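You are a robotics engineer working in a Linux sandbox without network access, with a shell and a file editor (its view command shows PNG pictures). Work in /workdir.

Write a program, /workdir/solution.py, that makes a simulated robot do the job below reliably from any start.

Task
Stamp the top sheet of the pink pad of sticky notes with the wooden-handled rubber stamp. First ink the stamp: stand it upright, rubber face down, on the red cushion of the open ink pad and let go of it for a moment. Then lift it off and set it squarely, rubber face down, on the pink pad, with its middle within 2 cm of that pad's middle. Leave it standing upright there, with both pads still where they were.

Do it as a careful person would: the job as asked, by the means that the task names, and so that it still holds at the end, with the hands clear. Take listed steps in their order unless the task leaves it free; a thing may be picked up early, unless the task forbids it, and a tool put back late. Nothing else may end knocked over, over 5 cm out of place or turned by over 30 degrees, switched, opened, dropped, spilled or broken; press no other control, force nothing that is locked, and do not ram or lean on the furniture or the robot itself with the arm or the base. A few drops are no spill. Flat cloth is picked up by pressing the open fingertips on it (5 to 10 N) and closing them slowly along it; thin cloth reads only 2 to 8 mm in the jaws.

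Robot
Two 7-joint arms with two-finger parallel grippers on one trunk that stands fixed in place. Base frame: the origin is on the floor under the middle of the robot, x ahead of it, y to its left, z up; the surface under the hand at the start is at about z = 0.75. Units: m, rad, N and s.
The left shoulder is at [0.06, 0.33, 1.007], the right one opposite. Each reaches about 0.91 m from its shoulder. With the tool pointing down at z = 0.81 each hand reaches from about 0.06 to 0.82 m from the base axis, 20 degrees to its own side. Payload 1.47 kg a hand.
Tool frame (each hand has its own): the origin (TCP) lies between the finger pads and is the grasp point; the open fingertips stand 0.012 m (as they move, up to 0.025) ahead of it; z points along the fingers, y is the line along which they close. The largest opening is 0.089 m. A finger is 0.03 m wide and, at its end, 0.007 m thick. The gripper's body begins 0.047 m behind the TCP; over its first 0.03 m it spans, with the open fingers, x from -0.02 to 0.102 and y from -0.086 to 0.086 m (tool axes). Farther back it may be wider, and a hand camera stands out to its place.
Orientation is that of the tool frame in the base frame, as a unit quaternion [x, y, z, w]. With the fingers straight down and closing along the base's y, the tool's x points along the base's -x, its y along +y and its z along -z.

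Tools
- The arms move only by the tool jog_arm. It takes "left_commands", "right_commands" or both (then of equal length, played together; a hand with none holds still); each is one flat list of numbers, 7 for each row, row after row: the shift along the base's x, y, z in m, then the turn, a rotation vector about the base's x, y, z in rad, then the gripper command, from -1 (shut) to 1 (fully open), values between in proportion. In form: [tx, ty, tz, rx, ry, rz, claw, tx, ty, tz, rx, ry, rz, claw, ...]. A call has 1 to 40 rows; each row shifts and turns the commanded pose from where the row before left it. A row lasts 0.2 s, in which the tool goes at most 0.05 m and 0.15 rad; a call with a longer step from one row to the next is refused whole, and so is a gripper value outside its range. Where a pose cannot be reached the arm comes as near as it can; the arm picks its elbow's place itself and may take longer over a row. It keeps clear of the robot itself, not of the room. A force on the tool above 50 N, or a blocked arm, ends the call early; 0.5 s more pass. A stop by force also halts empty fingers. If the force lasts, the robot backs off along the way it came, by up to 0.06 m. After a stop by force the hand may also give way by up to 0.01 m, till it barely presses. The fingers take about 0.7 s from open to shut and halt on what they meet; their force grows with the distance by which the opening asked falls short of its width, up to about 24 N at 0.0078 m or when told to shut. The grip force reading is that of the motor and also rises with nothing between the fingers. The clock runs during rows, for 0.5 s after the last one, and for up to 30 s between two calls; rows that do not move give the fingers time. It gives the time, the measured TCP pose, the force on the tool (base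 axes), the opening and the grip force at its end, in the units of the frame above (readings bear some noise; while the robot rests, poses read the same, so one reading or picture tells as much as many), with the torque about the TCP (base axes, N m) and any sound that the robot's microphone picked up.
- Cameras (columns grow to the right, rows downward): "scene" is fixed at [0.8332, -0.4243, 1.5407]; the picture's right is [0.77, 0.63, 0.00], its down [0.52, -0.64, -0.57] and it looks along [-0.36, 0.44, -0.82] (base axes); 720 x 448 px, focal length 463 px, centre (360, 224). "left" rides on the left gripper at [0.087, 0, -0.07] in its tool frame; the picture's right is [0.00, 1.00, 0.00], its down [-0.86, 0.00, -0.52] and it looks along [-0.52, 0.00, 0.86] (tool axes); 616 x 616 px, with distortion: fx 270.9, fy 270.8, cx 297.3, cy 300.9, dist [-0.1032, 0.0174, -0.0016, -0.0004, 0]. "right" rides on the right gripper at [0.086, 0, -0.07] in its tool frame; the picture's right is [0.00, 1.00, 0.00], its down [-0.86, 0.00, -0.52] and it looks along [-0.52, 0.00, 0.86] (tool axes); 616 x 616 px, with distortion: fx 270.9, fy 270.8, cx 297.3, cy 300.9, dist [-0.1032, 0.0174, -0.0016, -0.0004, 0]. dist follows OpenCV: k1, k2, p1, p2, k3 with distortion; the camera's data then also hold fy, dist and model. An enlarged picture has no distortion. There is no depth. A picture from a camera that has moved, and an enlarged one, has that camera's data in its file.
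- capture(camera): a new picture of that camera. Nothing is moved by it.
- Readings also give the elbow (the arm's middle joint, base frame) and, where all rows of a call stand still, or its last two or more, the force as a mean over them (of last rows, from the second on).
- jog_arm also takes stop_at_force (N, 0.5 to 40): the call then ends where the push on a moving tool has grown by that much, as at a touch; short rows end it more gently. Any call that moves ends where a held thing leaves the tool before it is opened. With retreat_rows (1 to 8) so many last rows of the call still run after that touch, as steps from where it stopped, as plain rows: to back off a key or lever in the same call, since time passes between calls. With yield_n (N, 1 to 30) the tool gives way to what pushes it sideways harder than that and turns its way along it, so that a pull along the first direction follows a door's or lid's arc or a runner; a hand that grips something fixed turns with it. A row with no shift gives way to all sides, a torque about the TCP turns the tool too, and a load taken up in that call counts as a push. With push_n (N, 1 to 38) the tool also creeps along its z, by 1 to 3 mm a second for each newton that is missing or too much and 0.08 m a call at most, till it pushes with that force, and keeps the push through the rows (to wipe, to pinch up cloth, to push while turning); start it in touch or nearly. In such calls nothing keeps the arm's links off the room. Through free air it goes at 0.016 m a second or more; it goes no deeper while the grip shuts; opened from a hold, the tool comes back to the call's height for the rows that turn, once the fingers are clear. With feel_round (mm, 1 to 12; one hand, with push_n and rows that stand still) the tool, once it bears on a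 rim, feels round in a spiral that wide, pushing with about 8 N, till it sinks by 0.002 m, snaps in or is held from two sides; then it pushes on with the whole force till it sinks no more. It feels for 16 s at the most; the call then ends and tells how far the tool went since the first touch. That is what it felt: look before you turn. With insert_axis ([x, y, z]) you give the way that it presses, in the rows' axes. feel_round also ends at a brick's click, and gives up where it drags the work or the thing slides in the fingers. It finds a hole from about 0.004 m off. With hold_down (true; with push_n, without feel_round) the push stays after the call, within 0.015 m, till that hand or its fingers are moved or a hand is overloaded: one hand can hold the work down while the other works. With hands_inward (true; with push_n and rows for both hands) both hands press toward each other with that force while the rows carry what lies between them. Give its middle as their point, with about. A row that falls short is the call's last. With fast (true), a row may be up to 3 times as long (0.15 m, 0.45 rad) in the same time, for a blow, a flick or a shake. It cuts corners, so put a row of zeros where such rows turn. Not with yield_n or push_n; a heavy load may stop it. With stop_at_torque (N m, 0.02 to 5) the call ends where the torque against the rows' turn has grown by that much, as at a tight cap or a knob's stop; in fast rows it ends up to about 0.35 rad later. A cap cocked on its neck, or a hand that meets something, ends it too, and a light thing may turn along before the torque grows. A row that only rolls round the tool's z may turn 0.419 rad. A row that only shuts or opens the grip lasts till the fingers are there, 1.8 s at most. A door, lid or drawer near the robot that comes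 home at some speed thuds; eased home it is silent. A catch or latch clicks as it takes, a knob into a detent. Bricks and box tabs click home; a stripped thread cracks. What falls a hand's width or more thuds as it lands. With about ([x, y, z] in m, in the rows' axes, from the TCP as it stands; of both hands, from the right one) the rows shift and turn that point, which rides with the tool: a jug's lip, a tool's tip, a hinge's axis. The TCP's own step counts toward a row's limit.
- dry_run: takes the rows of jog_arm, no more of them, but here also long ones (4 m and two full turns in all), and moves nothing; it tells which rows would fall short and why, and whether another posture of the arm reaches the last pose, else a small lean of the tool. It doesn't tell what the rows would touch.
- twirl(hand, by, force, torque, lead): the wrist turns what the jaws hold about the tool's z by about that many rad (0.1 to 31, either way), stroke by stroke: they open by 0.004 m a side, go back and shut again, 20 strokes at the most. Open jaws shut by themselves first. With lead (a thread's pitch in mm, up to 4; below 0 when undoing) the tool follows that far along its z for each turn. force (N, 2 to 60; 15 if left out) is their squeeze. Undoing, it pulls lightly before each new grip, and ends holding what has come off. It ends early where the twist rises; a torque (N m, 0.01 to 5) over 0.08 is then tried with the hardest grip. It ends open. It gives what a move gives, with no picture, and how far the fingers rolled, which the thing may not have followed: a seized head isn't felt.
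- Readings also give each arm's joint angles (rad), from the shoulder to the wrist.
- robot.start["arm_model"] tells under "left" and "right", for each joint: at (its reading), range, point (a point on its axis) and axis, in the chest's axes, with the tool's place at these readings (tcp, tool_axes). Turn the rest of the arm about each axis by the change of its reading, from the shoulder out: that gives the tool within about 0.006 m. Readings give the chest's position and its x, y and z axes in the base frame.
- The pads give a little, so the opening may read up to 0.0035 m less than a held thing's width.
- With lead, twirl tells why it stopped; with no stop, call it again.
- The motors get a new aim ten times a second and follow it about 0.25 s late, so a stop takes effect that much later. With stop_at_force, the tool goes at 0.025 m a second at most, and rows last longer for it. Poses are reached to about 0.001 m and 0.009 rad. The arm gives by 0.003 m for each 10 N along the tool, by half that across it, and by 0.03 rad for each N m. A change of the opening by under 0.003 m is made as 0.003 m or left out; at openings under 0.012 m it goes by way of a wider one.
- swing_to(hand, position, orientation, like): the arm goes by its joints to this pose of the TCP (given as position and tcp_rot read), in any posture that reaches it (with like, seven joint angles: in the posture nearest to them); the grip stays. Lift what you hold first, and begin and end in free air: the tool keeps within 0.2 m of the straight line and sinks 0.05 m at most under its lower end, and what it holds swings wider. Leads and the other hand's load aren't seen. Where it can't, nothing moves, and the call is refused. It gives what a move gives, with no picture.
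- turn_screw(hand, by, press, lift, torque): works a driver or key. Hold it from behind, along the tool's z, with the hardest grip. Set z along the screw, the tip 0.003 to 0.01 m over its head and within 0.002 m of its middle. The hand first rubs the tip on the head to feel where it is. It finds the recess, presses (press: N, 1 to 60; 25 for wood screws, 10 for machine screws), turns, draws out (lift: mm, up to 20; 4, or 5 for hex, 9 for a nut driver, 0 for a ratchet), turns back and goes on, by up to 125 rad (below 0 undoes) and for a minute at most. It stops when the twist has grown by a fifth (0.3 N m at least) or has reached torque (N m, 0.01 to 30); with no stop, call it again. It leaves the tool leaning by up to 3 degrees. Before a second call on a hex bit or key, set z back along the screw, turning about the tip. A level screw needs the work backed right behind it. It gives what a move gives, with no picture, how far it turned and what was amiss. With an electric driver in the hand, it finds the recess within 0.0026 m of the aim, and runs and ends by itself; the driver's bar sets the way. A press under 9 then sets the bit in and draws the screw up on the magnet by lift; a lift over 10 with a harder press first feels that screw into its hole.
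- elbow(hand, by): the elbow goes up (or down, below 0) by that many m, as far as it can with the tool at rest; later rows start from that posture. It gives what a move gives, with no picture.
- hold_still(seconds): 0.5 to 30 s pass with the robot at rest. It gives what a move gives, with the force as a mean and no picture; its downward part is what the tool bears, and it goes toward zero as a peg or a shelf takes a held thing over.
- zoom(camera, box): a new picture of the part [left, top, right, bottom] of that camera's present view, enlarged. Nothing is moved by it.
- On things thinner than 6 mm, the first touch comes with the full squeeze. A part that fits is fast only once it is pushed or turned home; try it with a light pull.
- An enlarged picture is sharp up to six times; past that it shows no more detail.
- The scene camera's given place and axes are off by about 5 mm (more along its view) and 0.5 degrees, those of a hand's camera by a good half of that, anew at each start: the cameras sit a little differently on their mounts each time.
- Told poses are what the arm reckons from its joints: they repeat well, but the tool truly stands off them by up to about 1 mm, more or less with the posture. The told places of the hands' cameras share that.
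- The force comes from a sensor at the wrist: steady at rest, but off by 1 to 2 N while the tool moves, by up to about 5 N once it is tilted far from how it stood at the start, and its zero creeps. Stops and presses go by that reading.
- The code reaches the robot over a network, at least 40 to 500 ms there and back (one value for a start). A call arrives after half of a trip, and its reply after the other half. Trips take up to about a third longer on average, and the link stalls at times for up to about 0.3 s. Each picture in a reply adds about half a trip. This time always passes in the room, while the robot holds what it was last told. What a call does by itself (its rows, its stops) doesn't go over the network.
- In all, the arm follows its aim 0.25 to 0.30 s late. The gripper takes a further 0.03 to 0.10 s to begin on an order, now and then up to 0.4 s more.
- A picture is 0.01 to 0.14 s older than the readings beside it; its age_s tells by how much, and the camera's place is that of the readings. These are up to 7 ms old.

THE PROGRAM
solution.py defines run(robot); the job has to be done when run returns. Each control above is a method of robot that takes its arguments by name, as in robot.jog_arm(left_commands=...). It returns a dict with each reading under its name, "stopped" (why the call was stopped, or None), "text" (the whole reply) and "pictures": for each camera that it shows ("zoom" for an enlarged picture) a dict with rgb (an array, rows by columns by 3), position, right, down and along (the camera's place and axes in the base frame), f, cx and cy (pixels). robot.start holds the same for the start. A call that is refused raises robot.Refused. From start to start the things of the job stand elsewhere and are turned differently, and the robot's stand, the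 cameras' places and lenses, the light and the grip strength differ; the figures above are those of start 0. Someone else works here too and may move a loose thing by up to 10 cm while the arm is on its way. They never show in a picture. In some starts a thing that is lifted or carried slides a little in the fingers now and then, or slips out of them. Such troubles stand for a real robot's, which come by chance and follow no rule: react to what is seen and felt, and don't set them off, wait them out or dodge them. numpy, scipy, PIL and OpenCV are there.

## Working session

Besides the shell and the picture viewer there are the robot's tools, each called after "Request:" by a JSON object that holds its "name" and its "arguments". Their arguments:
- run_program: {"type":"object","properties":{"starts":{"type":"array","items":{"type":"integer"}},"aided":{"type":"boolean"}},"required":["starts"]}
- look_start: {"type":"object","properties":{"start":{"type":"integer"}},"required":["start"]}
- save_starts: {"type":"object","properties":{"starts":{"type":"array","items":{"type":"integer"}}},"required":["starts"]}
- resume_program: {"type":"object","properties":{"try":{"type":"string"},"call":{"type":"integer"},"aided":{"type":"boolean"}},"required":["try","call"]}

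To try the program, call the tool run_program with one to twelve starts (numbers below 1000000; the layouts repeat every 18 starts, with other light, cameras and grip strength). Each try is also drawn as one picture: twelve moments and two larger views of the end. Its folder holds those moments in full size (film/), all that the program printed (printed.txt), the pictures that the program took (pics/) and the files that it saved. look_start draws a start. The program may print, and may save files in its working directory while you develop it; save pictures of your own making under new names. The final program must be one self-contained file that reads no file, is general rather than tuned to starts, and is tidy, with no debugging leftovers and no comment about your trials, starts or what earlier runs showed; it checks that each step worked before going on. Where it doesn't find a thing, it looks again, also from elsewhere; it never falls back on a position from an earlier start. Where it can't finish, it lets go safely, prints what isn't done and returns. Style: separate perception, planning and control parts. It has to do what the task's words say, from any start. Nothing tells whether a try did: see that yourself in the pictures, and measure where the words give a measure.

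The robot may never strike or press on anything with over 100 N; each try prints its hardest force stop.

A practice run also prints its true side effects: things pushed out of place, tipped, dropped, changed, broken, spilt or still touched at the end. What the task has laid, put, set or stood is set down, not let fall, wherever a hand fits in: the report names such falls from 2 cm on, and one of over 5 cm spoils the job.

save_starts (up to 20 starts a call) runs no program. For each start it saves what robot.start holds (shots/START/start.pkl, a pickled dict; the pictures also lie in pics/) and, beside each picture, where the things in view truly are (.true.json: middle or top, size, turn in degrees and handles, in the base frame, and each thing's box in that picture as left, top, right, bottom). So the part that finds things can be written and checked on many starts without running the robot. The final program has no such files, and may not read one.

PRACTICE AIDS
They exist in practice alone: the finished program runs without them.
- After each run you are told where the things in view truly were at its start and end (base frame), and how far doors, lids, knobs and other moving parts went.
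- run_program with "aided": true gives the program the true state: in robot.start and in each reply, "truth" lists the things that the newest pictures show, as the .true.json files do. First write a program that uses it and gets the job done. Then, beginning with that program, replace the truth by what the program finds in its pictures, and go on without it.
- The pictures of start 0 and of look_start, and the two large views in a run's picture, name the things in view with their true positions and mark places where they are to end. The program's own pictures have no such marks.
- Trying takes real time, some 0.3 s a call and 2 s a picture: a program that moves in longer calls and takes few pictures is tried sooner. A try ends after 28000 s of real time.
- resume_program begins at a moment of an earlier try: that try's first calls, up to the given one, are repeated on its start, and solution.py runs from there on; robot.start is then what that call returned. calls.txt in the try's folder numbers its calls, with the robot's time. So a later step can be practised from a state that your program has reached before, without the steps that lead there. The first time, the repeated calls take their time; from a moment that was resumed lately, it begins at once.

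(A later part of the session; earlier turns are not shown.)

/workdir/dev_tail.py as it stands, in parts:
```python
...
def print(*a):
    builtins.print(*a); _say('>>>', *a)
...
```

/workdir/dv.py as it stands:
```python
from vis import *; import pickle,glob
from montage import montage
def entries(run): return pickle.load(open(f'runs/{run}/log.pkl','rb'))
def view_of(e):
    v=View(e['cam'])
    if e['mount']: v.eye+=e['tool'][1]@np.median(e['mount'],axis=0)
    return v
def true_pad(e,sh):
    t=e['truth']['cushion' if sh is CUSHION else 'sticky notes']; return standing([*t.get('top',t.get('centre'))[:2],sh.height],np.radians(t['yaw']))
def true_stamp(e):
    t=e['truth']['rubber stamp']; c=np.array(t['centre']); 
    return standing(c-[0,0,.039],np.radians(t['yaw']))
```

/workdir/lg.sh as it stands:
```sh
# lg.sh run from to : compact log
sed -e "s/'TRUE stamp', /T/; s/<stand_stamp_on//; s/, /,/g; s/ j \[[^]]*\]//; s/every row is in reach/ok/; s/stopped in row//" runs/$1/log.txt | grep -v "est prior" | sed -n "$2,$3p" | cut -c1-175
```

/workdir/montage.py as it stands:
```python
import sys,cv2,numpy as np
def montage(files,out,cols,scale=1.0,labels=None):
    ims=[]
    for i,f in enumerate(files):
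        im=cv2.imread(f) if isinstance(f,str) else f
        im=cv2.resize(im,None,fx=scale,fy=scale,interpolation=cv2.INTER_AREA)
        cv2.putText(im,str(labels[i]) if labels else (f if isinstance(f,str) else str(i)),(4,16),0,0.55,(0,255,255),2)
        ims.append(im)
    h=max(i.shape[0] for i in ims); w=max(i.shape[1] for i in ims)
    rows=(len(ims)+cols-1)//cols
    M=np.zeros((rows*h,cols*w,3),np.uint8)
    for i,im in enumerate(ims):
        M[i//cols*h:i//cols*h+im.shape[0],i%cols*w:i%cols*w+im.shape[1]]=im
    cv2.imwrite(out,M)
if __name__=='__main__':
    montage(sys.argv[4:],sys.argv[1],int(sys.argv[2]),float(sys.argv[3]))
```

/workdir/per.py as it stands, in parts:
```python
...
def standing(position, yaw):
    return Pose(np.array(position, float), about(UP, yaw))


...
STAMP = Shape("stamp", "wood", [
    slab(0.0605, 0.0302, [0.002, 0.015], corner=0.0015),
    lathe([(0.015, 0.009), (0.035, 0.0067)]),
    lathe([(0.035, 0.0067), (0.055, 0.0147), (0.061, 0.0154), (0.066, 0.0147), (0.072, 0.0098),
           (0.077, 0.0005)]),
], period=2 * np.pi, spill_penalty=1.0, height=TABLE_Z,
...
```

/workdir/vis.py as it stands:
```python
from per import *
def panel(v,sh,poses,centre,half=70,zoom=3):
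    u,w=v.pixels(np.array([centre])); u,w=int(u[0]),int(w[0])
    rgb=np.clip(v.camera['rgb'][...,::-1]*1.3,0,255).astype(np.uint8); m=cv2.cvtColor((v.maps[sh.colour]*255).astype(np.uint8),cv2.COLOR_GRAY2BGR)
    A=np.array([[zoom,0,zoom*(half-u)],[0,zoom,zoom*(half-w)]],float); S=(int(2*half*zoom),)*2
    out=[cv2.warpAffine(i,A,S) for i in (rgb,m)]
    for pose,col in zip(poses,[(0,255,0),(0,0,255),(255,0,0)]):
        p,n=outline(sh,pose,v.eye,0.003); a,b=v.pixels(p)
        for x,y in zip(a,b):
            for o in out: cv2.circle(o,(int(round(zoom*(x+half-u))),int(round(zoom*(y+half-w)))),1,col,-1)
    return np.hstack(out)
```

Request:
{"name": "run_program", "arguments": {"starts": [15,22,25,17,27,28,29,30,31,32,33,34], "aided": true}}

```text
start 15: the program ran to its end; ended at 70 s after 42 calls; force stops 0; side effects: none; picture: runs/007_start15/film.png
truly, at the start (base frame, m): rubber stamp middle [0.566, -0.323, 0.789], turned -85.0 degrees; ink pad top [0.521, 0.046, 0.764], turned -177.0 degrees; sticky notes middle [0.624, -0.423, 0.755], turned 42.0 degrees; ink pad middle [0.523, 0.01, 0.758], turned -177.0 degrees; marker pen middle [0.515, -0.285, 0.759], turned -86.0 degrees; order card middle [0.718, 0.065, 0.75], its own corners [[0.685, 0.131, 0.75], [0.676, 0.004, 0.75], [0.751, -0.001, 0.75], [0.76, 0.126, 0.75]], 100% lying open
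truly, at the end (base frame, m): rubber stamp middle [0.625, -0.422, 0.799], turned 42.0 degrees; ink pad top [0.521, 0.046, 0.764], turned -177.0 degrees; sticky notes middle [0.624, -0.423, 0.755], turned 42.0 degrees; marker pen middle [0.515, -0.285, 0.759], turned -86.0 degrees
Done: the inked stamp stands on the pink pad.

start 22: the program ran to its end; ended at 295 s after 126 calls; force stops 0; side effects: sticky notes was dropped, not set down; picture: runs/007_start22/film.png
truly, at the start (base frame, m): rubber stamp middle [0.762, -0.101, 0.789], turned -85.0 degrees; ink pad top [0.559, 0.093, 0.764], turned 123.0 degrees; sticky notes middle [0.573, -0.458, 0.755], turned -46.0 degrees; marker pen middle [0.515, -0.25, 0.759], turned -86.0 degrees; ink pad middle [0.529, 0.073, 0.758], turned 123.0 degrees
truly, at the end (base frame, m): rubber stamp middle [0.579, -0.46, 0.799], turned -37.0 degrees; ink pad top [0.559, 0.093, 0.764], turned 123.0 degrees; sticky notes middle [0.577, -0.462, 0.755], turned -36.0 degrees; marker pen middle [0.505, -0.253, 0.758], turned -86.0 degrees; red cord middle [0.792, -0.804, 1.011]
Trying again: stopped in row 12 (right hand): the held thing left the tool; the commanded pose is now the measured one
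Trying again: stopped in row 12 (right hand): the held thing left the tool; the commanded pose is now the measured one
Trying again: the stamp does not stand in the middle of the pink pad
Trying again: the fingers missed the knob
Done: the inked stamp stands on the pink pad.

start 25: the program ran to its end; ended at 80 s after 47 calls; force stops 0; side effects: none; picture: runs/007_start25/film.png
truly, at the start (base frame, m): rubber stamp middle [0.647, 0.09, 0.789], turned -85.0 degrees; ink pad top [0.432, 0.132, 0.764], turned -90.0 degrees; sticky notes middle [0.74, -0.031, 0.755], turned 143.0 degrees; marker pen middle [0.408, -0.12, 0.759], turned -86.0 degrees; ink pad middle [0.468, 0.132, 0.758], turned -90.0 degrees; order card middle [0.768, 0.115, 0.75], its own corners [[0.735, 0.181, 0.75], [0.726, 0.054, 0.75], [0.801, 0.049, 0.75], [0.81, 0.176, 0.75]], 100% lying open
truly, at the end (base frame, m): rubber stamp middle [0.739, -0.03, 0.799], turned -39.0 degrees; ink pad top [0.432, 0.132, 0.764], turned -90.0 degrees; sticky notes middle [0.74, -0.031, 0.755], turned 143.0 degrees; order card middle [0.768, 0.115, 0.75], its own corners [[0.735, 0.181, 0.75], [0.726, 0.054, 0.75], [0.801, 0.049, 0.75], [0.81, 0.176, 0.75]], 100% lying open; ink pad middle [0.468, 0.132, 0.758], turned -90.0 degrees; marker pen middle [0.408, -0.12, 0.759], turned -86.0 degrees
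Done: the inked stamp stands on the pink pad.

start 17: the program ran to its end; ended at 70 s after 43 calls; force stops 0; side effects: none; picture: runs/007_start17/film.png
truly, at the start (base frame, m): rubber stamp middle [0.599, -0.092, 0.789], turned -85.0 degrees; ink pad top [0.535, 0.101, 0.764], turned -138.0 degrees; sticky notes middle [0.689, -0.103, 0.755], turned -81.0 degrees; marker pen middle [0.515, -0.212, 0.759], turned -86.0 degrees; ink pad middle [0.559, 0.074, 0.758], turned -138.0 degrees; order card middle [0.718, 0.065, 0.75], its own corners [[0.685, 0.131, 0.75], [0.676, 0.004, 0.75], [0.751, -0.001, 0.75], [0.76, 0.126, 0.75]], 100% lying open
truly, at the end (base frame, m): rubber stamp middle [0.69, -0.101, 0.799], turned -169.0 degrees; ink pad top [0.535, 0.101, 0.764], turned -138.0 degrees; sticky notes middle [0.689, -0.103, 0.755], turned -81.0 degrees; order card middle [0.718, 0.065, 0.75], its own corners [[0.685, 0.131, 0.75], [0.676, 0.004, 0.75], [0.751, -0.001, 0.75], [0.76, 0.126, 0.75]], 100% lying open; marker pen middle [0.515, -0.212, 0.759], turned -86.0 degrees; ink pad middle [0.559, 0.074, 0.758], turned -138.0 degrees
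Done: the inked stamp stands on the pink pad.

start 27: the program ran to its end; ended at 168 s after 73 calls; force stops 0; side effects: none; picture: runs/007_start27/film.png
truly, at the start (base frame, m): rubber stamp middle [0.407, 0.015, 0.789], turned -85.0 degrees; ink pad top [0.609, -0.012, 0.764], turned 51.0 degrees; sticky notes middle [0.59, -0.279, 0.755], turned 130.0 degrees; ink pad middle [0.581, 0.011, 0.758], turned 51.0 degrees; marker pen middle [0.372, -0.12, 0.759], turned -86.0 degrees; order card middle [0.768, 0.115, 0.75], its own corners [[0.735, 0.181, 0.75], [0.726, 0.054, 0.75], [0.801, 0.049, 0.75], [0.81, 0.176, 0.75]], 100% lying open
truly, at the end (base frame, m): rubber stamp middle [0.591, -0.282, 0.799], turned -145.0 degrees; ink pad top [0.609, -0.012, 0.764], turned 51.0 degrees; sticky notes middle [0.59, -0.279, 0.755], turned 130.0 degrees; marker pen middle [0.372, -0.12, 0.759], turned -86.0 degrees; ink pad middle [0.581, 0.011, 0.758], turned 51.0 degrees
Trying again: stopped in row 3 (right hand): the held thing left the tool; the commanded pose is now the measured one
Trying again: the knob is not between the fingers
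Done: the inked stamp stands on the pink pad.

start 28: the program ran to its end; ended at 71 s after 42 calls; force stops 0; side effects: none; picture: runs/007_start28/film.png
truly, at the start (base frame, m): rubber stamp middle [0.525, -0.156, 0.789], turned -85.0 degrees; ink pad top [0.752, -0.089, 0.764], turned 152.0 degrees; sticky notes middle [0.732, -0.31, 0.755], turned 176.0 degrees; marker pen middle [0.515, -0.297, 0.759], turned -86.0 degrees; order card middle [0.718, 0.115, 0.75], its own corners [[0.685, 0.181, 0.75], [0.676, 0.054, 0.75], [0.751, 0.049, 0.75], [0.76, 0.176, 0.75]], 100% lying open; ink pad middle [0.735, -0.121, 0.758], turned 152.0 degrees
truly, at the end (base frame, m): rubber stamp middle [0.732, -0.308, 0.799], turned -95.0 degrees; ink pad top [0.752, -0.089, 0.764], turned 152.0 degrees; sticky notes middle [0.732, -0.31, 0.755], turned 176.0 degrees; ink pad middle [0.735, -0.121, 0.758], turned 152.0 degrees; marker pen middle [0.515, -0.297, 0.759], turned -86.0 degrees
Done: the inked stamp stands on the pink pad.

start 29: the program ran to its end; ended at 67 s after 42 calls; force stops 0; side effects: none; picture: runs/007_start29/film.png
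truly, at the start (base frame, m): rubber stamp middle [0.62, -0.12, 0.789], turned -85.0 degrees; ink pad top [0.508, 0.199, 0.764], turned -173.0 degrees; sticky notes middle [0.587, -0.221, 0.755], turned 113.0 degrees; ink pad middle [0.513, 0.163, 0.758], turned -173.0 degrees; marker pen middle [0.465, -0.124, 0.759], turned -86.0 degrees; order card middle [0.668, 0.165, 0.75], its own corners [[0.635, 0.231, 0.75], [0.626, 0.104, 0.75], [0.701, 0.099, 0.75], [0.71, 0.226, 0.75]], 100% lying open
truly, at the end (base frame, m): rubber stamp middle [0.587, -0.22, 0.799], turned -69.0 degrees; ink pad top [0.509, 0.199, 0.764], turned -173.0 degrees; sticky notes middle [0.587, -0.221, 0.755], turned 113.0 degrees; marker pen middle [0.465, -0.124, 0.759], turned -86.0 degrees; ink pad middle [0.513, 0.163, 0.758], turned -173.0 degrees; order card middle [0.668, 0.165, 0.75], its own corners [[0.635, 0.231, 0.75], [0.626, 0.104, 0.75], [0.701, 0.099, 0.75], [0.71, 0.226, 0.75]], 100% lying open
Done: the inked stamp stands on the pink pad.

start 30: the program ran to its end; ended at 323 s after 170 calls; force stops 0; side effects: none; picture: runs/007_start30/film.png
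truly, at the start (base frame, m): rubber stamp middle [0.632, -0.228, 0.789], turned -85.0 degrees; ink pad top [0.553, 0.136, 0.764], turned -57.0 degrees; sticky notes middle [0.677, -0.07, 0.755], turned -99.0 degrees; ink pad middle [0.583, 0.156, 0.758], turned -57.0 degrees; order card middle [0.718, 0.165, 0.75], its own corners [[0.685, 0.231, 0.75], [0.676, 0.104, 0.75], [0.751, 0.099, 0.75], [0.76, 0.226, 0.75]], 100% lying open; marker pen middle [0.515, -0.192, 0.759], turned -86.0 degrees
truly, at the end (base frame, m): rubber stamp middle [0.672, -0.068, 0.799], turned -102.0 degrees; ink pad top [0.553, 0.136, 0.764], turned -57.0 degrees; sticky notes middle [0.677, -0.07, 0.755], turned -99.0 degrees; marker pen middle [0.515, -0.192, 0.759], turned -86.0 degrees; ink pad middle [0.583, 0.156, 0.758], turned -57.0 degrees; order card middle [0.718, 0.165, 0.75], its own corners [[0.685, 0.231, 0.75], [0.676, 0.104, 0.75], [0.751, 0.099, 0.75], [0.76, 0.226, 0.75]], 100% lying open
Trying again: the stamp does not stand in the middle of the pink pad
Trying again: the stamp does not stand in the middle of the pink pad
Trying again: the stamp does not stand in the middle of the pink pad
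Trying again: the stamp does not stand in the middle of the pink pad
Trying again: the stamp does not stand in the middle of the pink pad
Trying again: the stamp does not stand in the middle of the pink pad
Not done: the stamp was not stood on the pink pad, as 6 attempts failed.

start 31: the program ran to its end; ended at 75 s after 42 calls; force stops 0; side effects: none; picture: runs/007_start31/film.png
truly, at the start (base frame, m): rubber stamp middle [0.513, -0.055, 0.789], turned -85.0 degrees; ink pad top [0.601, 0.059, 0.764], turned 9.0 degrees; sticky notes middle [0.689, -0.281, 0.755], turned 52.0 degrees; ink pad middle [0.595, 0.095, 0.758], turned 9.0 degrees; marker pen middle [0.459, -0.07, 0.759], turned -86.0 degrees; order card middle [0.718, 0.165, 0.75], its own corners [[0.685, 0.231, 0.75], [0.676, 0.104, 0.75], [0.751, 0.099, 0.75], [0.76, 0.226, 0.75]], 100% lying open
truly, at the end (base frame, m): rubber stamp middle [0.688, -0.279, 0.799], turned -39.0 degrees; ink pad top [0.601, 0.059, 0.764], turned 9.0 degrees; sticky notes middle [0.689, -0.281, 0.755], turned 52.0 degrees; marker pen middle [0.459, -0.07, 0.759], turned -86.0 degrees; ink pad middle [0.595, 0.095, 0.758], turned 9.0 degrees
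Done: the inked stamp stands on the pink pad.

start 32: the program ran to its end; ended at 73 s after 42 calls; force stops 0; side effects: none; picture: runs/007_start32/film.png
truly, at the start (base frame, m): rubber stamp middle [0.668, -0.13, 0.789], turned -85.0 degrees; ink pad top [0.612, 0.13, 0.764], turned 36.0 degrees; sticky notes middle [0.82, -0.125, 0.755], turned -72.0 degrees; ink pad middle [0.59, 0.159, 0.758], turned 36.0 degrees; marker pen middle [0.565, -0.162, 0.759], turned -86.0 degrees; order card middle [0.768, 0.165, 0.75], its own corners [[0.735, 0.231, 0.75], [0.726, 0.104, 0.75], [0.801, 0.099, 0.75], [0.81, 0.226, 0.75]], 100% lying open
truly, at the end (base frame, m): rubber stamp middle [0.818, -0.129, 0.799], turned -159.0 degrees; ink pad top [0.612, 0.13, 0.764], turned 36.0 degrees; sticky notes middle [0.82, -0.125, 0.755], turned -72.0 degrees; marker pen middle [0.565, -0.162, 0.759], turned -86.0 degrees; order card middle [0.768, 0.165, 0.75], its own corners [[0.735, 0.231, 0.75], [0.726, 0.104, 0.75], [0.801, 0.099, 0.75], [0.81, 0.226, 0.75]], 100% lying open; ink pad middle [0.59, 0.159, 0.758], turned 36.0 degrees
Done: the inked stamp stands on the pink pad.

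start 33: the program ran to its end; ended at 71 s after 42 calls; force stops 0; side effects: none; picture: runs/007_start33/film.png
truly, at the start (base frame, m): rubber stamp middle [0.566, -0.323, 0.789], turned -85.0 degrees; ink pad top [0.521, 0.046, 0.764], turned -177.0 degrees; sticky notes middle [0.624, -0.423, 0.755], turned 42.0 degrees; ink pad middle [0.523, 0.01, 0.758], turned -177.0 degrees; marker pen middle [0.515, -0.285, 0.759], turned -86.0 degrees; order card middle [0.718, 0.065, 0.75], its own corners [[0.685, 0.131, 0.75], [0.676, 0.004, 0.75], [0.751, -0.001, 0.75], [0.76, 0.126, 0.75]], 100% lying open
truly, at the end (base frame, m): rubber stamp middle [0.624, -0.423, 0.799], turned 42.0 degrees; ink pad top [0.521, 0.046, 0.764], turned -177.0 degrees; sticky notes middle [0.624, -0.423, 0.755], turned 42.0 degrees; marker pen middle [0.515, -0.285, 0.759], turned -86.0 degrees
Done: the inked stamp stands on the pink pad.

start 34: the program ran to its end; ended at 173 s after 78 calls; force stops 0; side effects: sticky notes was dropped, not set down; picture: runs/007_start34/film.png
truly, at the start (base frame, m): rubber stamp middle [0.676, 0.076, 0.789], turned -85.0 degrees; ink pad top [0.559, 0.132, 0.764], turned -6.0 degrees; sticky notes middle [0.604, -0.144, 0.755], turned 101.0 degrees; marker pen middle [0.442, -0.07, 0.759], turned -86.0 degrees; ink pad middle [0.563, 0.168, 0.758], turned -6.0 degrees; order card middle [0.768, 0.165, 0.75], its own corners [[0.735, 0.231, 0.75], [0.726, 0.104, 0.75], [0.801, 0.099, 0.75], [0.81, 0.226, 0.75]], 100% lying open
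truly, at the end (base frame, m): rubber stamp middle [0.593, -0.141, 0.799], turned 1.0 degrees; ink pad top [0.559, 0.132, 0.764], turned -6.0 degrees; sticky notes middle [0.594, -0.145, 0.755], turned 91.0 degrees; marker pen middle [0.442, -0.07, 0.759], turned -86.0 degrees; ink pad middle [0.563, 0.168, 0.758], turned -6.0 degrees; order card middle [0.768, 0.165, 0.75], its own corners [[0.735, 0.231, 0.75], [0.726, 0.104, 0.75], [0.801, 0.099, 0.75], [0.81, 0.226, 0.75]], 100% lying open
Trying again: stopped in row 12 (right hand): the held thing left the tool; the commanded pose is now the measured one
Trying again: the fingers missed the knob
Done: the inked stamp stands on the pink pad.
```

```bash
cd /workdir && sh lg.sh 007_start34 55 85 | grep -v "dry\|outlooks" | sed "s/'cush',[^']*//" | cut -c1-150; echo; sh lg.sh 007_start22 50 200 | grep -v "dry\|capture left\|capture right outl\|est held\|jog_a r free\|jog_a r put_on\|carry_over\|let_go\|hover_over_stamp<pick_up t" | sed "s/'cush',[^']*//; s/capture//; s/STOP.*force on.*/TOUCH/" | cut -c1-135 | head -64
```

```text
      est locate3 stamp [0.602,-0.076,0.766] yaw -7 tilt 90 ERR [-1,2,-6] -4 score 0.55/0.62
41 swing r choose_carry<hover_over_stamp t 99.6 [0.578,-0.145,0.97] open 0.0887 0.1 F [0.3,-0.3,-0.1] 
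      plan right heading -90 tilt 65->26 wind 1.23->1.40 slack 0.175 0.086 cost 0.82
43 jog_a r hover_over_stamp<pick_up t 102.5 [0.593,-0.213,0.811] open 0.0887 0.0 F [0.2,-0.7,-0.6] 
44 capture right hover_over_stamp<pick_up (T[0.597,-0.117,0.772],-3.0,79,[0.596,-0.138,0.776],'notes',[0.604,-0.144],101.0)
      est locate1 stamp [0.6,-0.077,0.766] yaw -3 tilt 90 ERR [2,1,-6] 0 score 0.53/0.45
      plan right heading -90 tilt 65->25 wind 1.23->1.40 slack 0.171 0.105 cost 0.57
46 jog_a r pick_up t 106.4 [0.597,-0.212,0.81] open 0.0887 0.0 F [-0.1,-0.4,-0.2] 
47 jog_a r pick_up t 110.3 [0.597,-0.139,0.777] open 0.0887 0.1 F [0.3,-1.0,-0.2] 
48 capture right pick_up (T[0.597,-0.117,0.772],-3.0,79,[0.596,-0.138,0.776],'notes',[0.604,-0.144],101.0)
49 jog_a r pick_up t 112.4 [0.597,-0.14,0.777] open 0.0788 27.3 F [0.0,-0.9,-0.1] 
>>> Trying again: the fingers missed the knob
50 jog_a r free_hand t 114.2 [0.597,-0.14,0.97] open 0.0788 27.5 F [0.2,-0.7,-1.3] 
51 jog_a r free_hand t 115.3 [0.598,-0.14,0.97] open 0.0887 0.1 F [0.2,-0.3,-0.8]  heard: thud
      est locate3 stamp [0.592,-0.055,0.75] yaw -9 tilt 0 ERR [-2,5,0] -2 score 0.62/0.78
55 swing r choose_carry<hover_over_stamp t 144.8 [0.548,-0.076,0.97] open 0.0887 0.1 F [0.2,-0.4,0.0] 
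      plan right heading -80 tilt 10->10 wind 1.27->1.75 slack 0.109 0.150 cost 0.07
57 jog_a r hover_over_stamp<pick_up t 146.5 [0.589,-0.041,0.892] open 0.0887 0.1 F [0.3,-0.1,0.1] 
58 capture right hover_over_stamp<pick_up (T[0.594,-0.06,0.789],-7.0,0,[0.594,-0.06,0.811],'notes',[0.594,-0.145],91.0)
      est locate1 stamp [0.593,-0.059,0.75] yaw -7 tilt 0 ERR [-1,1,0] -0 score 0.57/0.78
      plan right heading -80 tilt 10->10 wind 1.27->1.72 slack 0.110 0.148 cost 0.06
60 jog_a r pick_up t 150.9 [0.591,-0.044,0.892] open 0.0887 0.0 F [0.2,-0.3,0.5] 

>>> Trying again:  12 (right hand): the held thing left the tool; the commanded pose is now the measured one
37  scene outlooks<find (T[0.565,-0.114,0.789],-64.0,0,[0.565,-0.114,0.811],'notes',[0.573,-0.458],-46.0)
      est locate3 stamp [0.579,-0.116,0.75] yaw -67 tilt 0 ERR [14,-2,0] -3 score 0.67/0.93
      plan right heading -80 tilt 10->10 wind 1.35->2.35 slack 0.150 0.209 cost 0.12
42  right hover_over_stamp<pick_up (T[0.565,-0.114,0.789],-64.0,0,[0.565,-0.114,0.811],'notes',[0.573,-0.458],-46.0)
      est locate1 stamp [0.565,-0.114,0.75] yaw -66 tilt 0 ERR [0,0,0] -2 score 0.52/0.66
      plan right heading -80 tilt 10->10 wind 1.34->2.33 slack 0.161 0.208 cost 0.07
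44 jog_a r pick_up t 98.0 [0.562,-0.101,0.892] open 0.0887 0.0 F [0.2,0.4,-0.4] 
45 jog_a r pick_up t 102.0 [0.565,-0.113,0.814] open 0.0887 0.0 F [0.1,0.5,0.0] 
46  right pick_up (T[0.565,-0.114,0.789],-64.0,0,[0.565,-0.114,0.811],'notes',[0.573,-0.458],-46.0)
47 jog_a r pick_up t 103.7 [0.565,-0.113,0.814] open 0.0312 28.0 F [0.3,0.4,-0.2] 
48 jog_a r pick_up t 105.0 [0.565,-0.114,0.856] open 0.0312 28.2 F [0.3,0.4,-1.0] 
>>> Trying again:  12 (right hand): the held thing left the tool; the commanded pose is now the measured one
53  scene outlooks<find (T[0.535,-0.327,0.766],-53.0,89,[0.518,-0.34,0.766],'notes',[0.573,-0.458],-46.0)
      est locate3 stamp [0.564,-0.306,0.766] yaw -53 tilt 90 ERR [-2,-2,0] -0 score 0.64/0.63
56 swing r choose_carry<hover_over_stamp t 143.8 [0.513,-0.344,0.97] open 0.0887 0.2 F [0.1,0.2,-0.4] 
      plan right heading -140 tilt 65->25 wind 0.73->0.99 slack 0.368 0.097 cost 0.67
59  right hover_over_stamp<pick_up (T[0.535,-0.327,0.766],-53.0,89,[0.518,-0.34,0.766],'notes',[0.573,-0.458],-46.0)
      est locate1 stamp [0.568,-0.305,0.766] yaw -54 tilt 90 ERR [1,-1,0] -1 score 0.56/0.66
      plan right heading -140 tilt 65->25 wind 0.73->0.99 slack 0.365 0.094 cost 0.55
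61 jog_a r pick_up t 150.5 [0.461,-0.389,0.81] open 0.0887 0.0 F [0.4,-1.3,0.1] 
62 jog_a r pick_up t 154.4 [0.517,-0.342,0.777] open 0.0887 0.0 F [0.7,-1.3,0.0] 
63  right pick_up (T[0.535,-0.327,0.766],-53.0,89,[0.518,-0.34,0.766],'notes',[0.573,-0.458],-46.0)
64 jog_a r pick_up t 156.1 [0.517,-0.342,0.777] open 0.0312 27.6 F [0.7,-1.4,0.3] 
65 jog_a r pick_up t 158.2 [0.517,-0.343,0.864] open 0.0307 28.2 F [0.7,-1.4,-0.4] 
68  right check_hold<hover_over (T[0.57,-0.477,0.835],-43.0,49,[0.58,-0.463,0.85],'notes',[0.573,-0.458],-46.0)
      est locate1 pink pad [0.574,-0.458,0.76] yaw 44 tilt 0 ERR [1,0,0] -0 score 0.99/0.98
71  right check_hold<put_on (T[0.559,-0.476,0.795],-42.0,50,[0.568,-0.463,0.81],'notes',[0.573,-0.458],-46.0)
      est locate1 pink pad [0.574,-0.459,0.76] yaw 44 tilt 0 ERR [1,-1,0] -0 score 0.81/0.79
76  right check_hold<put_on (T[0.559,-0.477,0.787],-42.0,54,[0.569,-0.462,0.8],'notes',[0.578,-0.455],-47.0)
      est locate1 pink pad [0.579,-0.456,0.76] yaw 43 tilt 0 ERR [1,-1,0] -0 score 0.84/0.81
79  right check_standing (T[0.56,-0.475,0.772],-42.0,79,[0.575,-0.459,0.776],'notes',[0.578,-0.455],-47.0)
      est locate1 pink pad [0.579,-0.455,0.76] yaw 42 tilt 0 ERR [1,0,0] -1 score 0.87/0.84
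      est locate1 stamp [0.552,-0.462,0.766] yaw 13 tilt 90 ERR [1,-25,-6] 55 score 0.36/0.28
>>> Trying again: the stamp does not stand in the middle of the pink pad
81  scene outlooks<find (T[0.56,-0.475,0.772],-42.0,79,[0.575,-0.459,0.776],'notes',[0.578,-0.455],-47.0)
      est locate3 stamp [0.546,-0.507,0.766] yaw -45 tilt 90 ERR [14,-4,-6] -3 score 0.58/0.59
84 swing r choose_carry<hover_over_stamp t 210.0 [0.59,-0.461,0.97] open 0.0887 0.0 F [-0.3,0.2,-0.3] 
      plan right heading 60 tilt 55->38 wind -1.85->-2.14 slack 0.080 0.303 cost 1.21
87  right hover_over_stamp<pick_up (T[0.56,-0.475,0.772],-42.0,79,[0.575,-0.459,0.776],'notes',[0.578,-0.455],-47.0)
      est locate1 stamp [0.531,-0.505,0.766] yaw -42 tilt 90 ERR [-3,-1,-6] -0 score 0.59/0.50
      plan right heading 60 tilt 60->32 wind -1.85->-2.15 slack 0.086 0.291 cost 0.77
89 jog_a r pick_up t 216.3 [0.608,-0.398,0.819] open 0.0887 0.0 F [1.1,-0.2,-0.7] 
90 jog_a r pick_up t 220.4 [0.573,-0.458,0.778] open 0.0887 0.0 F [1.3,-0.2,-0.2] 
91  right pick_up (T[0.56,-0.475,0.772],-42.0,79,[0.575,-0.459,0.776],'notes',[0.578,-0.455],-47.0)
92 jog_a r pick_up t 222.3 [0.573,-0.457,0.778] open 0.0805 27.7 F [0.7,0.1,2.5] 
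>>> Trying again: the fingers missed the knob
95  scene outlooks<find (T[0.497,-0.557,0.766],-42.0,89,[0.482,-0.573,0.766],'notes',[0.576,-0.462],-36.0)
      est locate3 stamp [0.5,-0.551,0.75] yaw -42 tilt 0 ERR [3,6,23] -0 score 0.44/0.41
98 swing r choose_carry<hover_over_stamp t 256.1 [0.499,-0.552,0.971] open 0.0887 0.0 F [-0.2,0.1,-0.1] 
      plan right heading 50 tilt 10->10 wind -1.80->-2.13 slack 0.238 0.209 cost 0.02
101  right hover_over_stamp<pick_up (T[0.497,-0.557,0.766],-42.0,89,[0.482,-0.573,0.766],'notes',[0.576,-0.462],-36.0)
      est locate1 stamp [0.521,-0.532,0.766] yaw -42 tilt 90 ERR [-2,-4,0] 0 score 0.42/0.58
102 jog_a r choose_carry<hover_over_stamp t 261.4 [0.49,-0.561,0.97] open 0.0887 0.0 F [-0.2,0.0,0.0] 
103 swing r choose_carry<hover_over_stamp t 265.4 [0.478,-0.579,0.97] open 0.0887 0.0 F [-0.2,0.0,0.2] 
      plan right heading -140 tilt 65->26 wind 1.24->0.96 slack 0.244 0.139 cost 0.83
106  right hover_over_stamp<pick_up (T[0.497,-0.557,0.766],-42.0,89,[0.482,-0.573,0.766],'notes',[0.576,-0.462],-36.0)
      est locate1 stamp [0.523,-0.529,0.766] yaw -41 tilt 90 ERR [0,-2,0] 1 score 0.53/0.63
      plan right heading -140 tilt 65->26 wind 1.23->0.96 slack 0.245 0.140 cost 0.55
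108 jog_a r pick_up t 271.6 [0.424,-0.623,0.81] open 0.0887 0.0 F [0.7,-0.9,0.2] 
109 jog_a r pick_up t 275.5 [0.48,-0.577,0.777] open 0.0887 0.1 F [0.9,-1.3,0.2] 
110  right pick_up (T[0.497,-0.557,0.766],-42.0,89,[0.482,-0.573,0.766],'notes',[0.576,-0.462],-36.0)
111 jog_a r pick_up t 277.0 [0.48,-0.577,0.776] open 0.0307 27.9 F [0.8,-1.4,0.4] 
112 jog_a r pick_up t 278.9 [0.48,-0.577,0.863] open 0.0307 27.8 F [0.8,-1.1,-0.2] 
```

View /workdir/runs/007_start34/film.png

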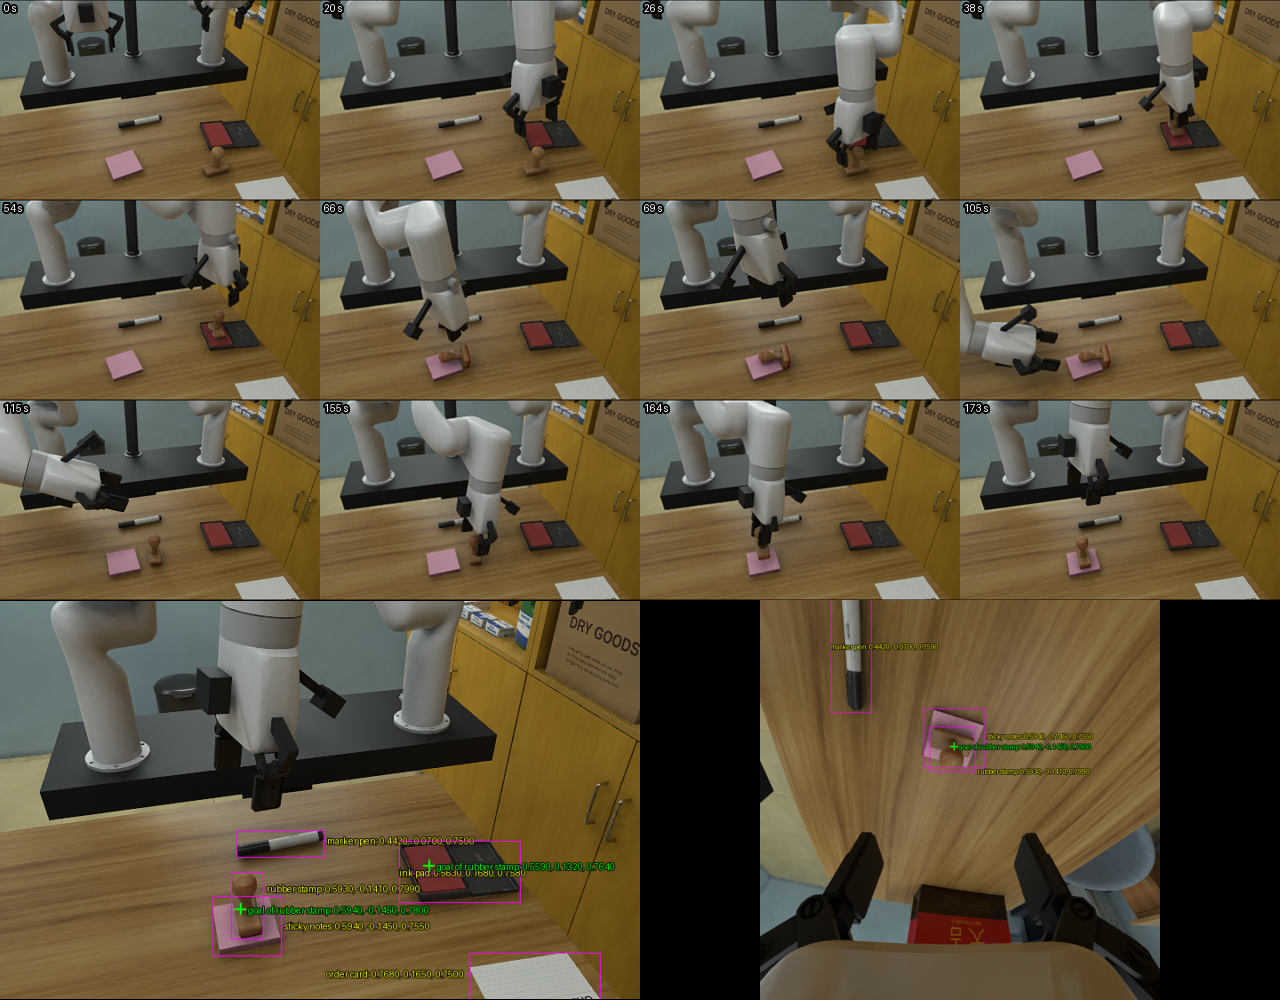

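```bash
cd /workdir && sh lg.sh 007_start30 47 72 | grep -v "dry\|outlooks\|jog" | sed "s/'cush',[^']*//" | cut -c1-150; echo; grep -B12 "not between" runs/007_start27/log.txt | grep -v "dry" | sed "s/ j \[[^]]*\]//; s/'cush.*//" | cut -c1-150; python3 - <<'E'
from dv import *
ims=[]
for run,tags in (('007_start30',('check_standing','check_hold<put_on')),('007_start27',('pick_up',))):
  E=[e for e in entries(run) if e['tag'].startswith(tags)]
  for e in (E[2:4] if '30' in run else E[1:3]):
        v=view_of(e); t=e['truth']['rubber stamp']; p=true_stamp(e); print(run,e['n'],e['tag'],np.round(np.median(e['mount'],axis=0)*1000,1),len(e['mount']))
        ims.append(panel(v,STAMP,[p,p@standing([0,0,0],np.pi)][:1],np.array(t['centre']),130,1.25))
montage(ims,'pics/m.png',2,1)
E
```

```text
34 capture right check_hold<hover_over (T[0.675,-0.069,0.832],-101.0,4,[0.674,-0.07,0.854],'notes',[0.677,-0.07],-99.0)
      est held stamp [0.679,-0.068,0.792] yaw -104 tilt 0 ERR [4,1,-1] -3
      est none pink pad
35 capture scene hover_over<put_on (T[0.675,-0.069,0.832],-101.0,4,[0.674,-0.07,0.854],'notes',[0.677,-0.07],-99.0)
36 capture left hover_over<put_on (T[0.675,-0.069,0.832],-101.0,4,[0.674,-0.07,0.854],'notes',[0.677,-0.07],-99.0)
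37 capture right hover_over<put_on (T[0.675,-0.069,0.832],-101.0,4,[0.674,-0.07,0.854],'notes',[0.677,-0.07],-99.0)
      est locate3 pink pad [0.672,-0.068,0.76] yaw 80 tilt 0 ERR [-5,2,0] -1 score 0.85/0.97
41 capture right check_hold<put_on (T[0.669,-0.069,0.801],-98.0,4,[0.668,-0.07,0.823],'notes',[0.677,-0.07],-99.0)
      est held stamp [0.672,-0.068,0.761] yaw -100 tilt 0 ERR [3,2,-1] -2
      est none pink pad
44 capture right check_standing (T[0.668,-0.07,0.799],-99.0,0,[0.668,-0.07,0.821],'notes',[0.677,-0.07],-99.0)
      est none pink pad
>>> Trying again: the stamp does not stand in the middle of the pink pad
      est locate3 stamp [0.674,-0.083,0.75] yaw -96 tilt 0 ERR [6,-13,-10] 3 score 0.72/0.75

21 swing r choose_carry<hover_over_stamp t 69.3 [0.315, -0.032, 0.97] open 0.0888 0.0 F [0.0, -0.1, -0.1] 
      plan right heading -160 tilt 65->26 wind -0.51->1.92 slack 0.444 0.140 cost 1.23
23 jog_a r hover_over_stamp<pick_up t 72.9 [0.247, -0.057, 0.81] open 0.0888 0.0 F [0.0, -0.3, -0.1] 
24 capture right hover_over_stamp<pick_up ('TRUE stamp', [0.34, -0.02, 0.766], -65.0, 89, [0.32, -0.03, 0.766], 
      est locate1 stamp [0.373, -0.002, 0.766] yaw -65 tilt 90 ERR [-2, 1, 0] 0 score 0.48/0.82
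      plan right heading -160 tilt 65->26 wind -0.52->1.92 slack 0.442 0.140 cost 0.96
26 jog_a r pick_up<stand_stamp_on t 77.2 [0.247, -0.054, 0.811] open 0.0888 0.0 F [0.1, -0.1, -0.1] 
27 jog_a r pick_up<stand_stamp_on t 81.6 [0.315, -0.028, 0.777] open 0.0888 0.0 F [0.1, -0.4, -0.1] 
28 capture right pick_up<stand_stamp_on ('TRUE stamp', [0.376, 0.066, 0.766], -65.0, 89, [0.356, 0.057, 0.766], 
>>> Trying again: the knob is not between the fingers
007_start30 41 check_hold<put_on [-3.2 -2.4  0.5] 6
007_start30 44 check_standing<stand_stamp_on [-3.2 -2.4  0.5] 6
007_start27 28 pick_up<stand_stamp_on [ 0.1 -0.6 -5.4] 5
007_start27 39 pick_up<stand_stamp_on [ 0.4  0.5 -5.6] 8
```

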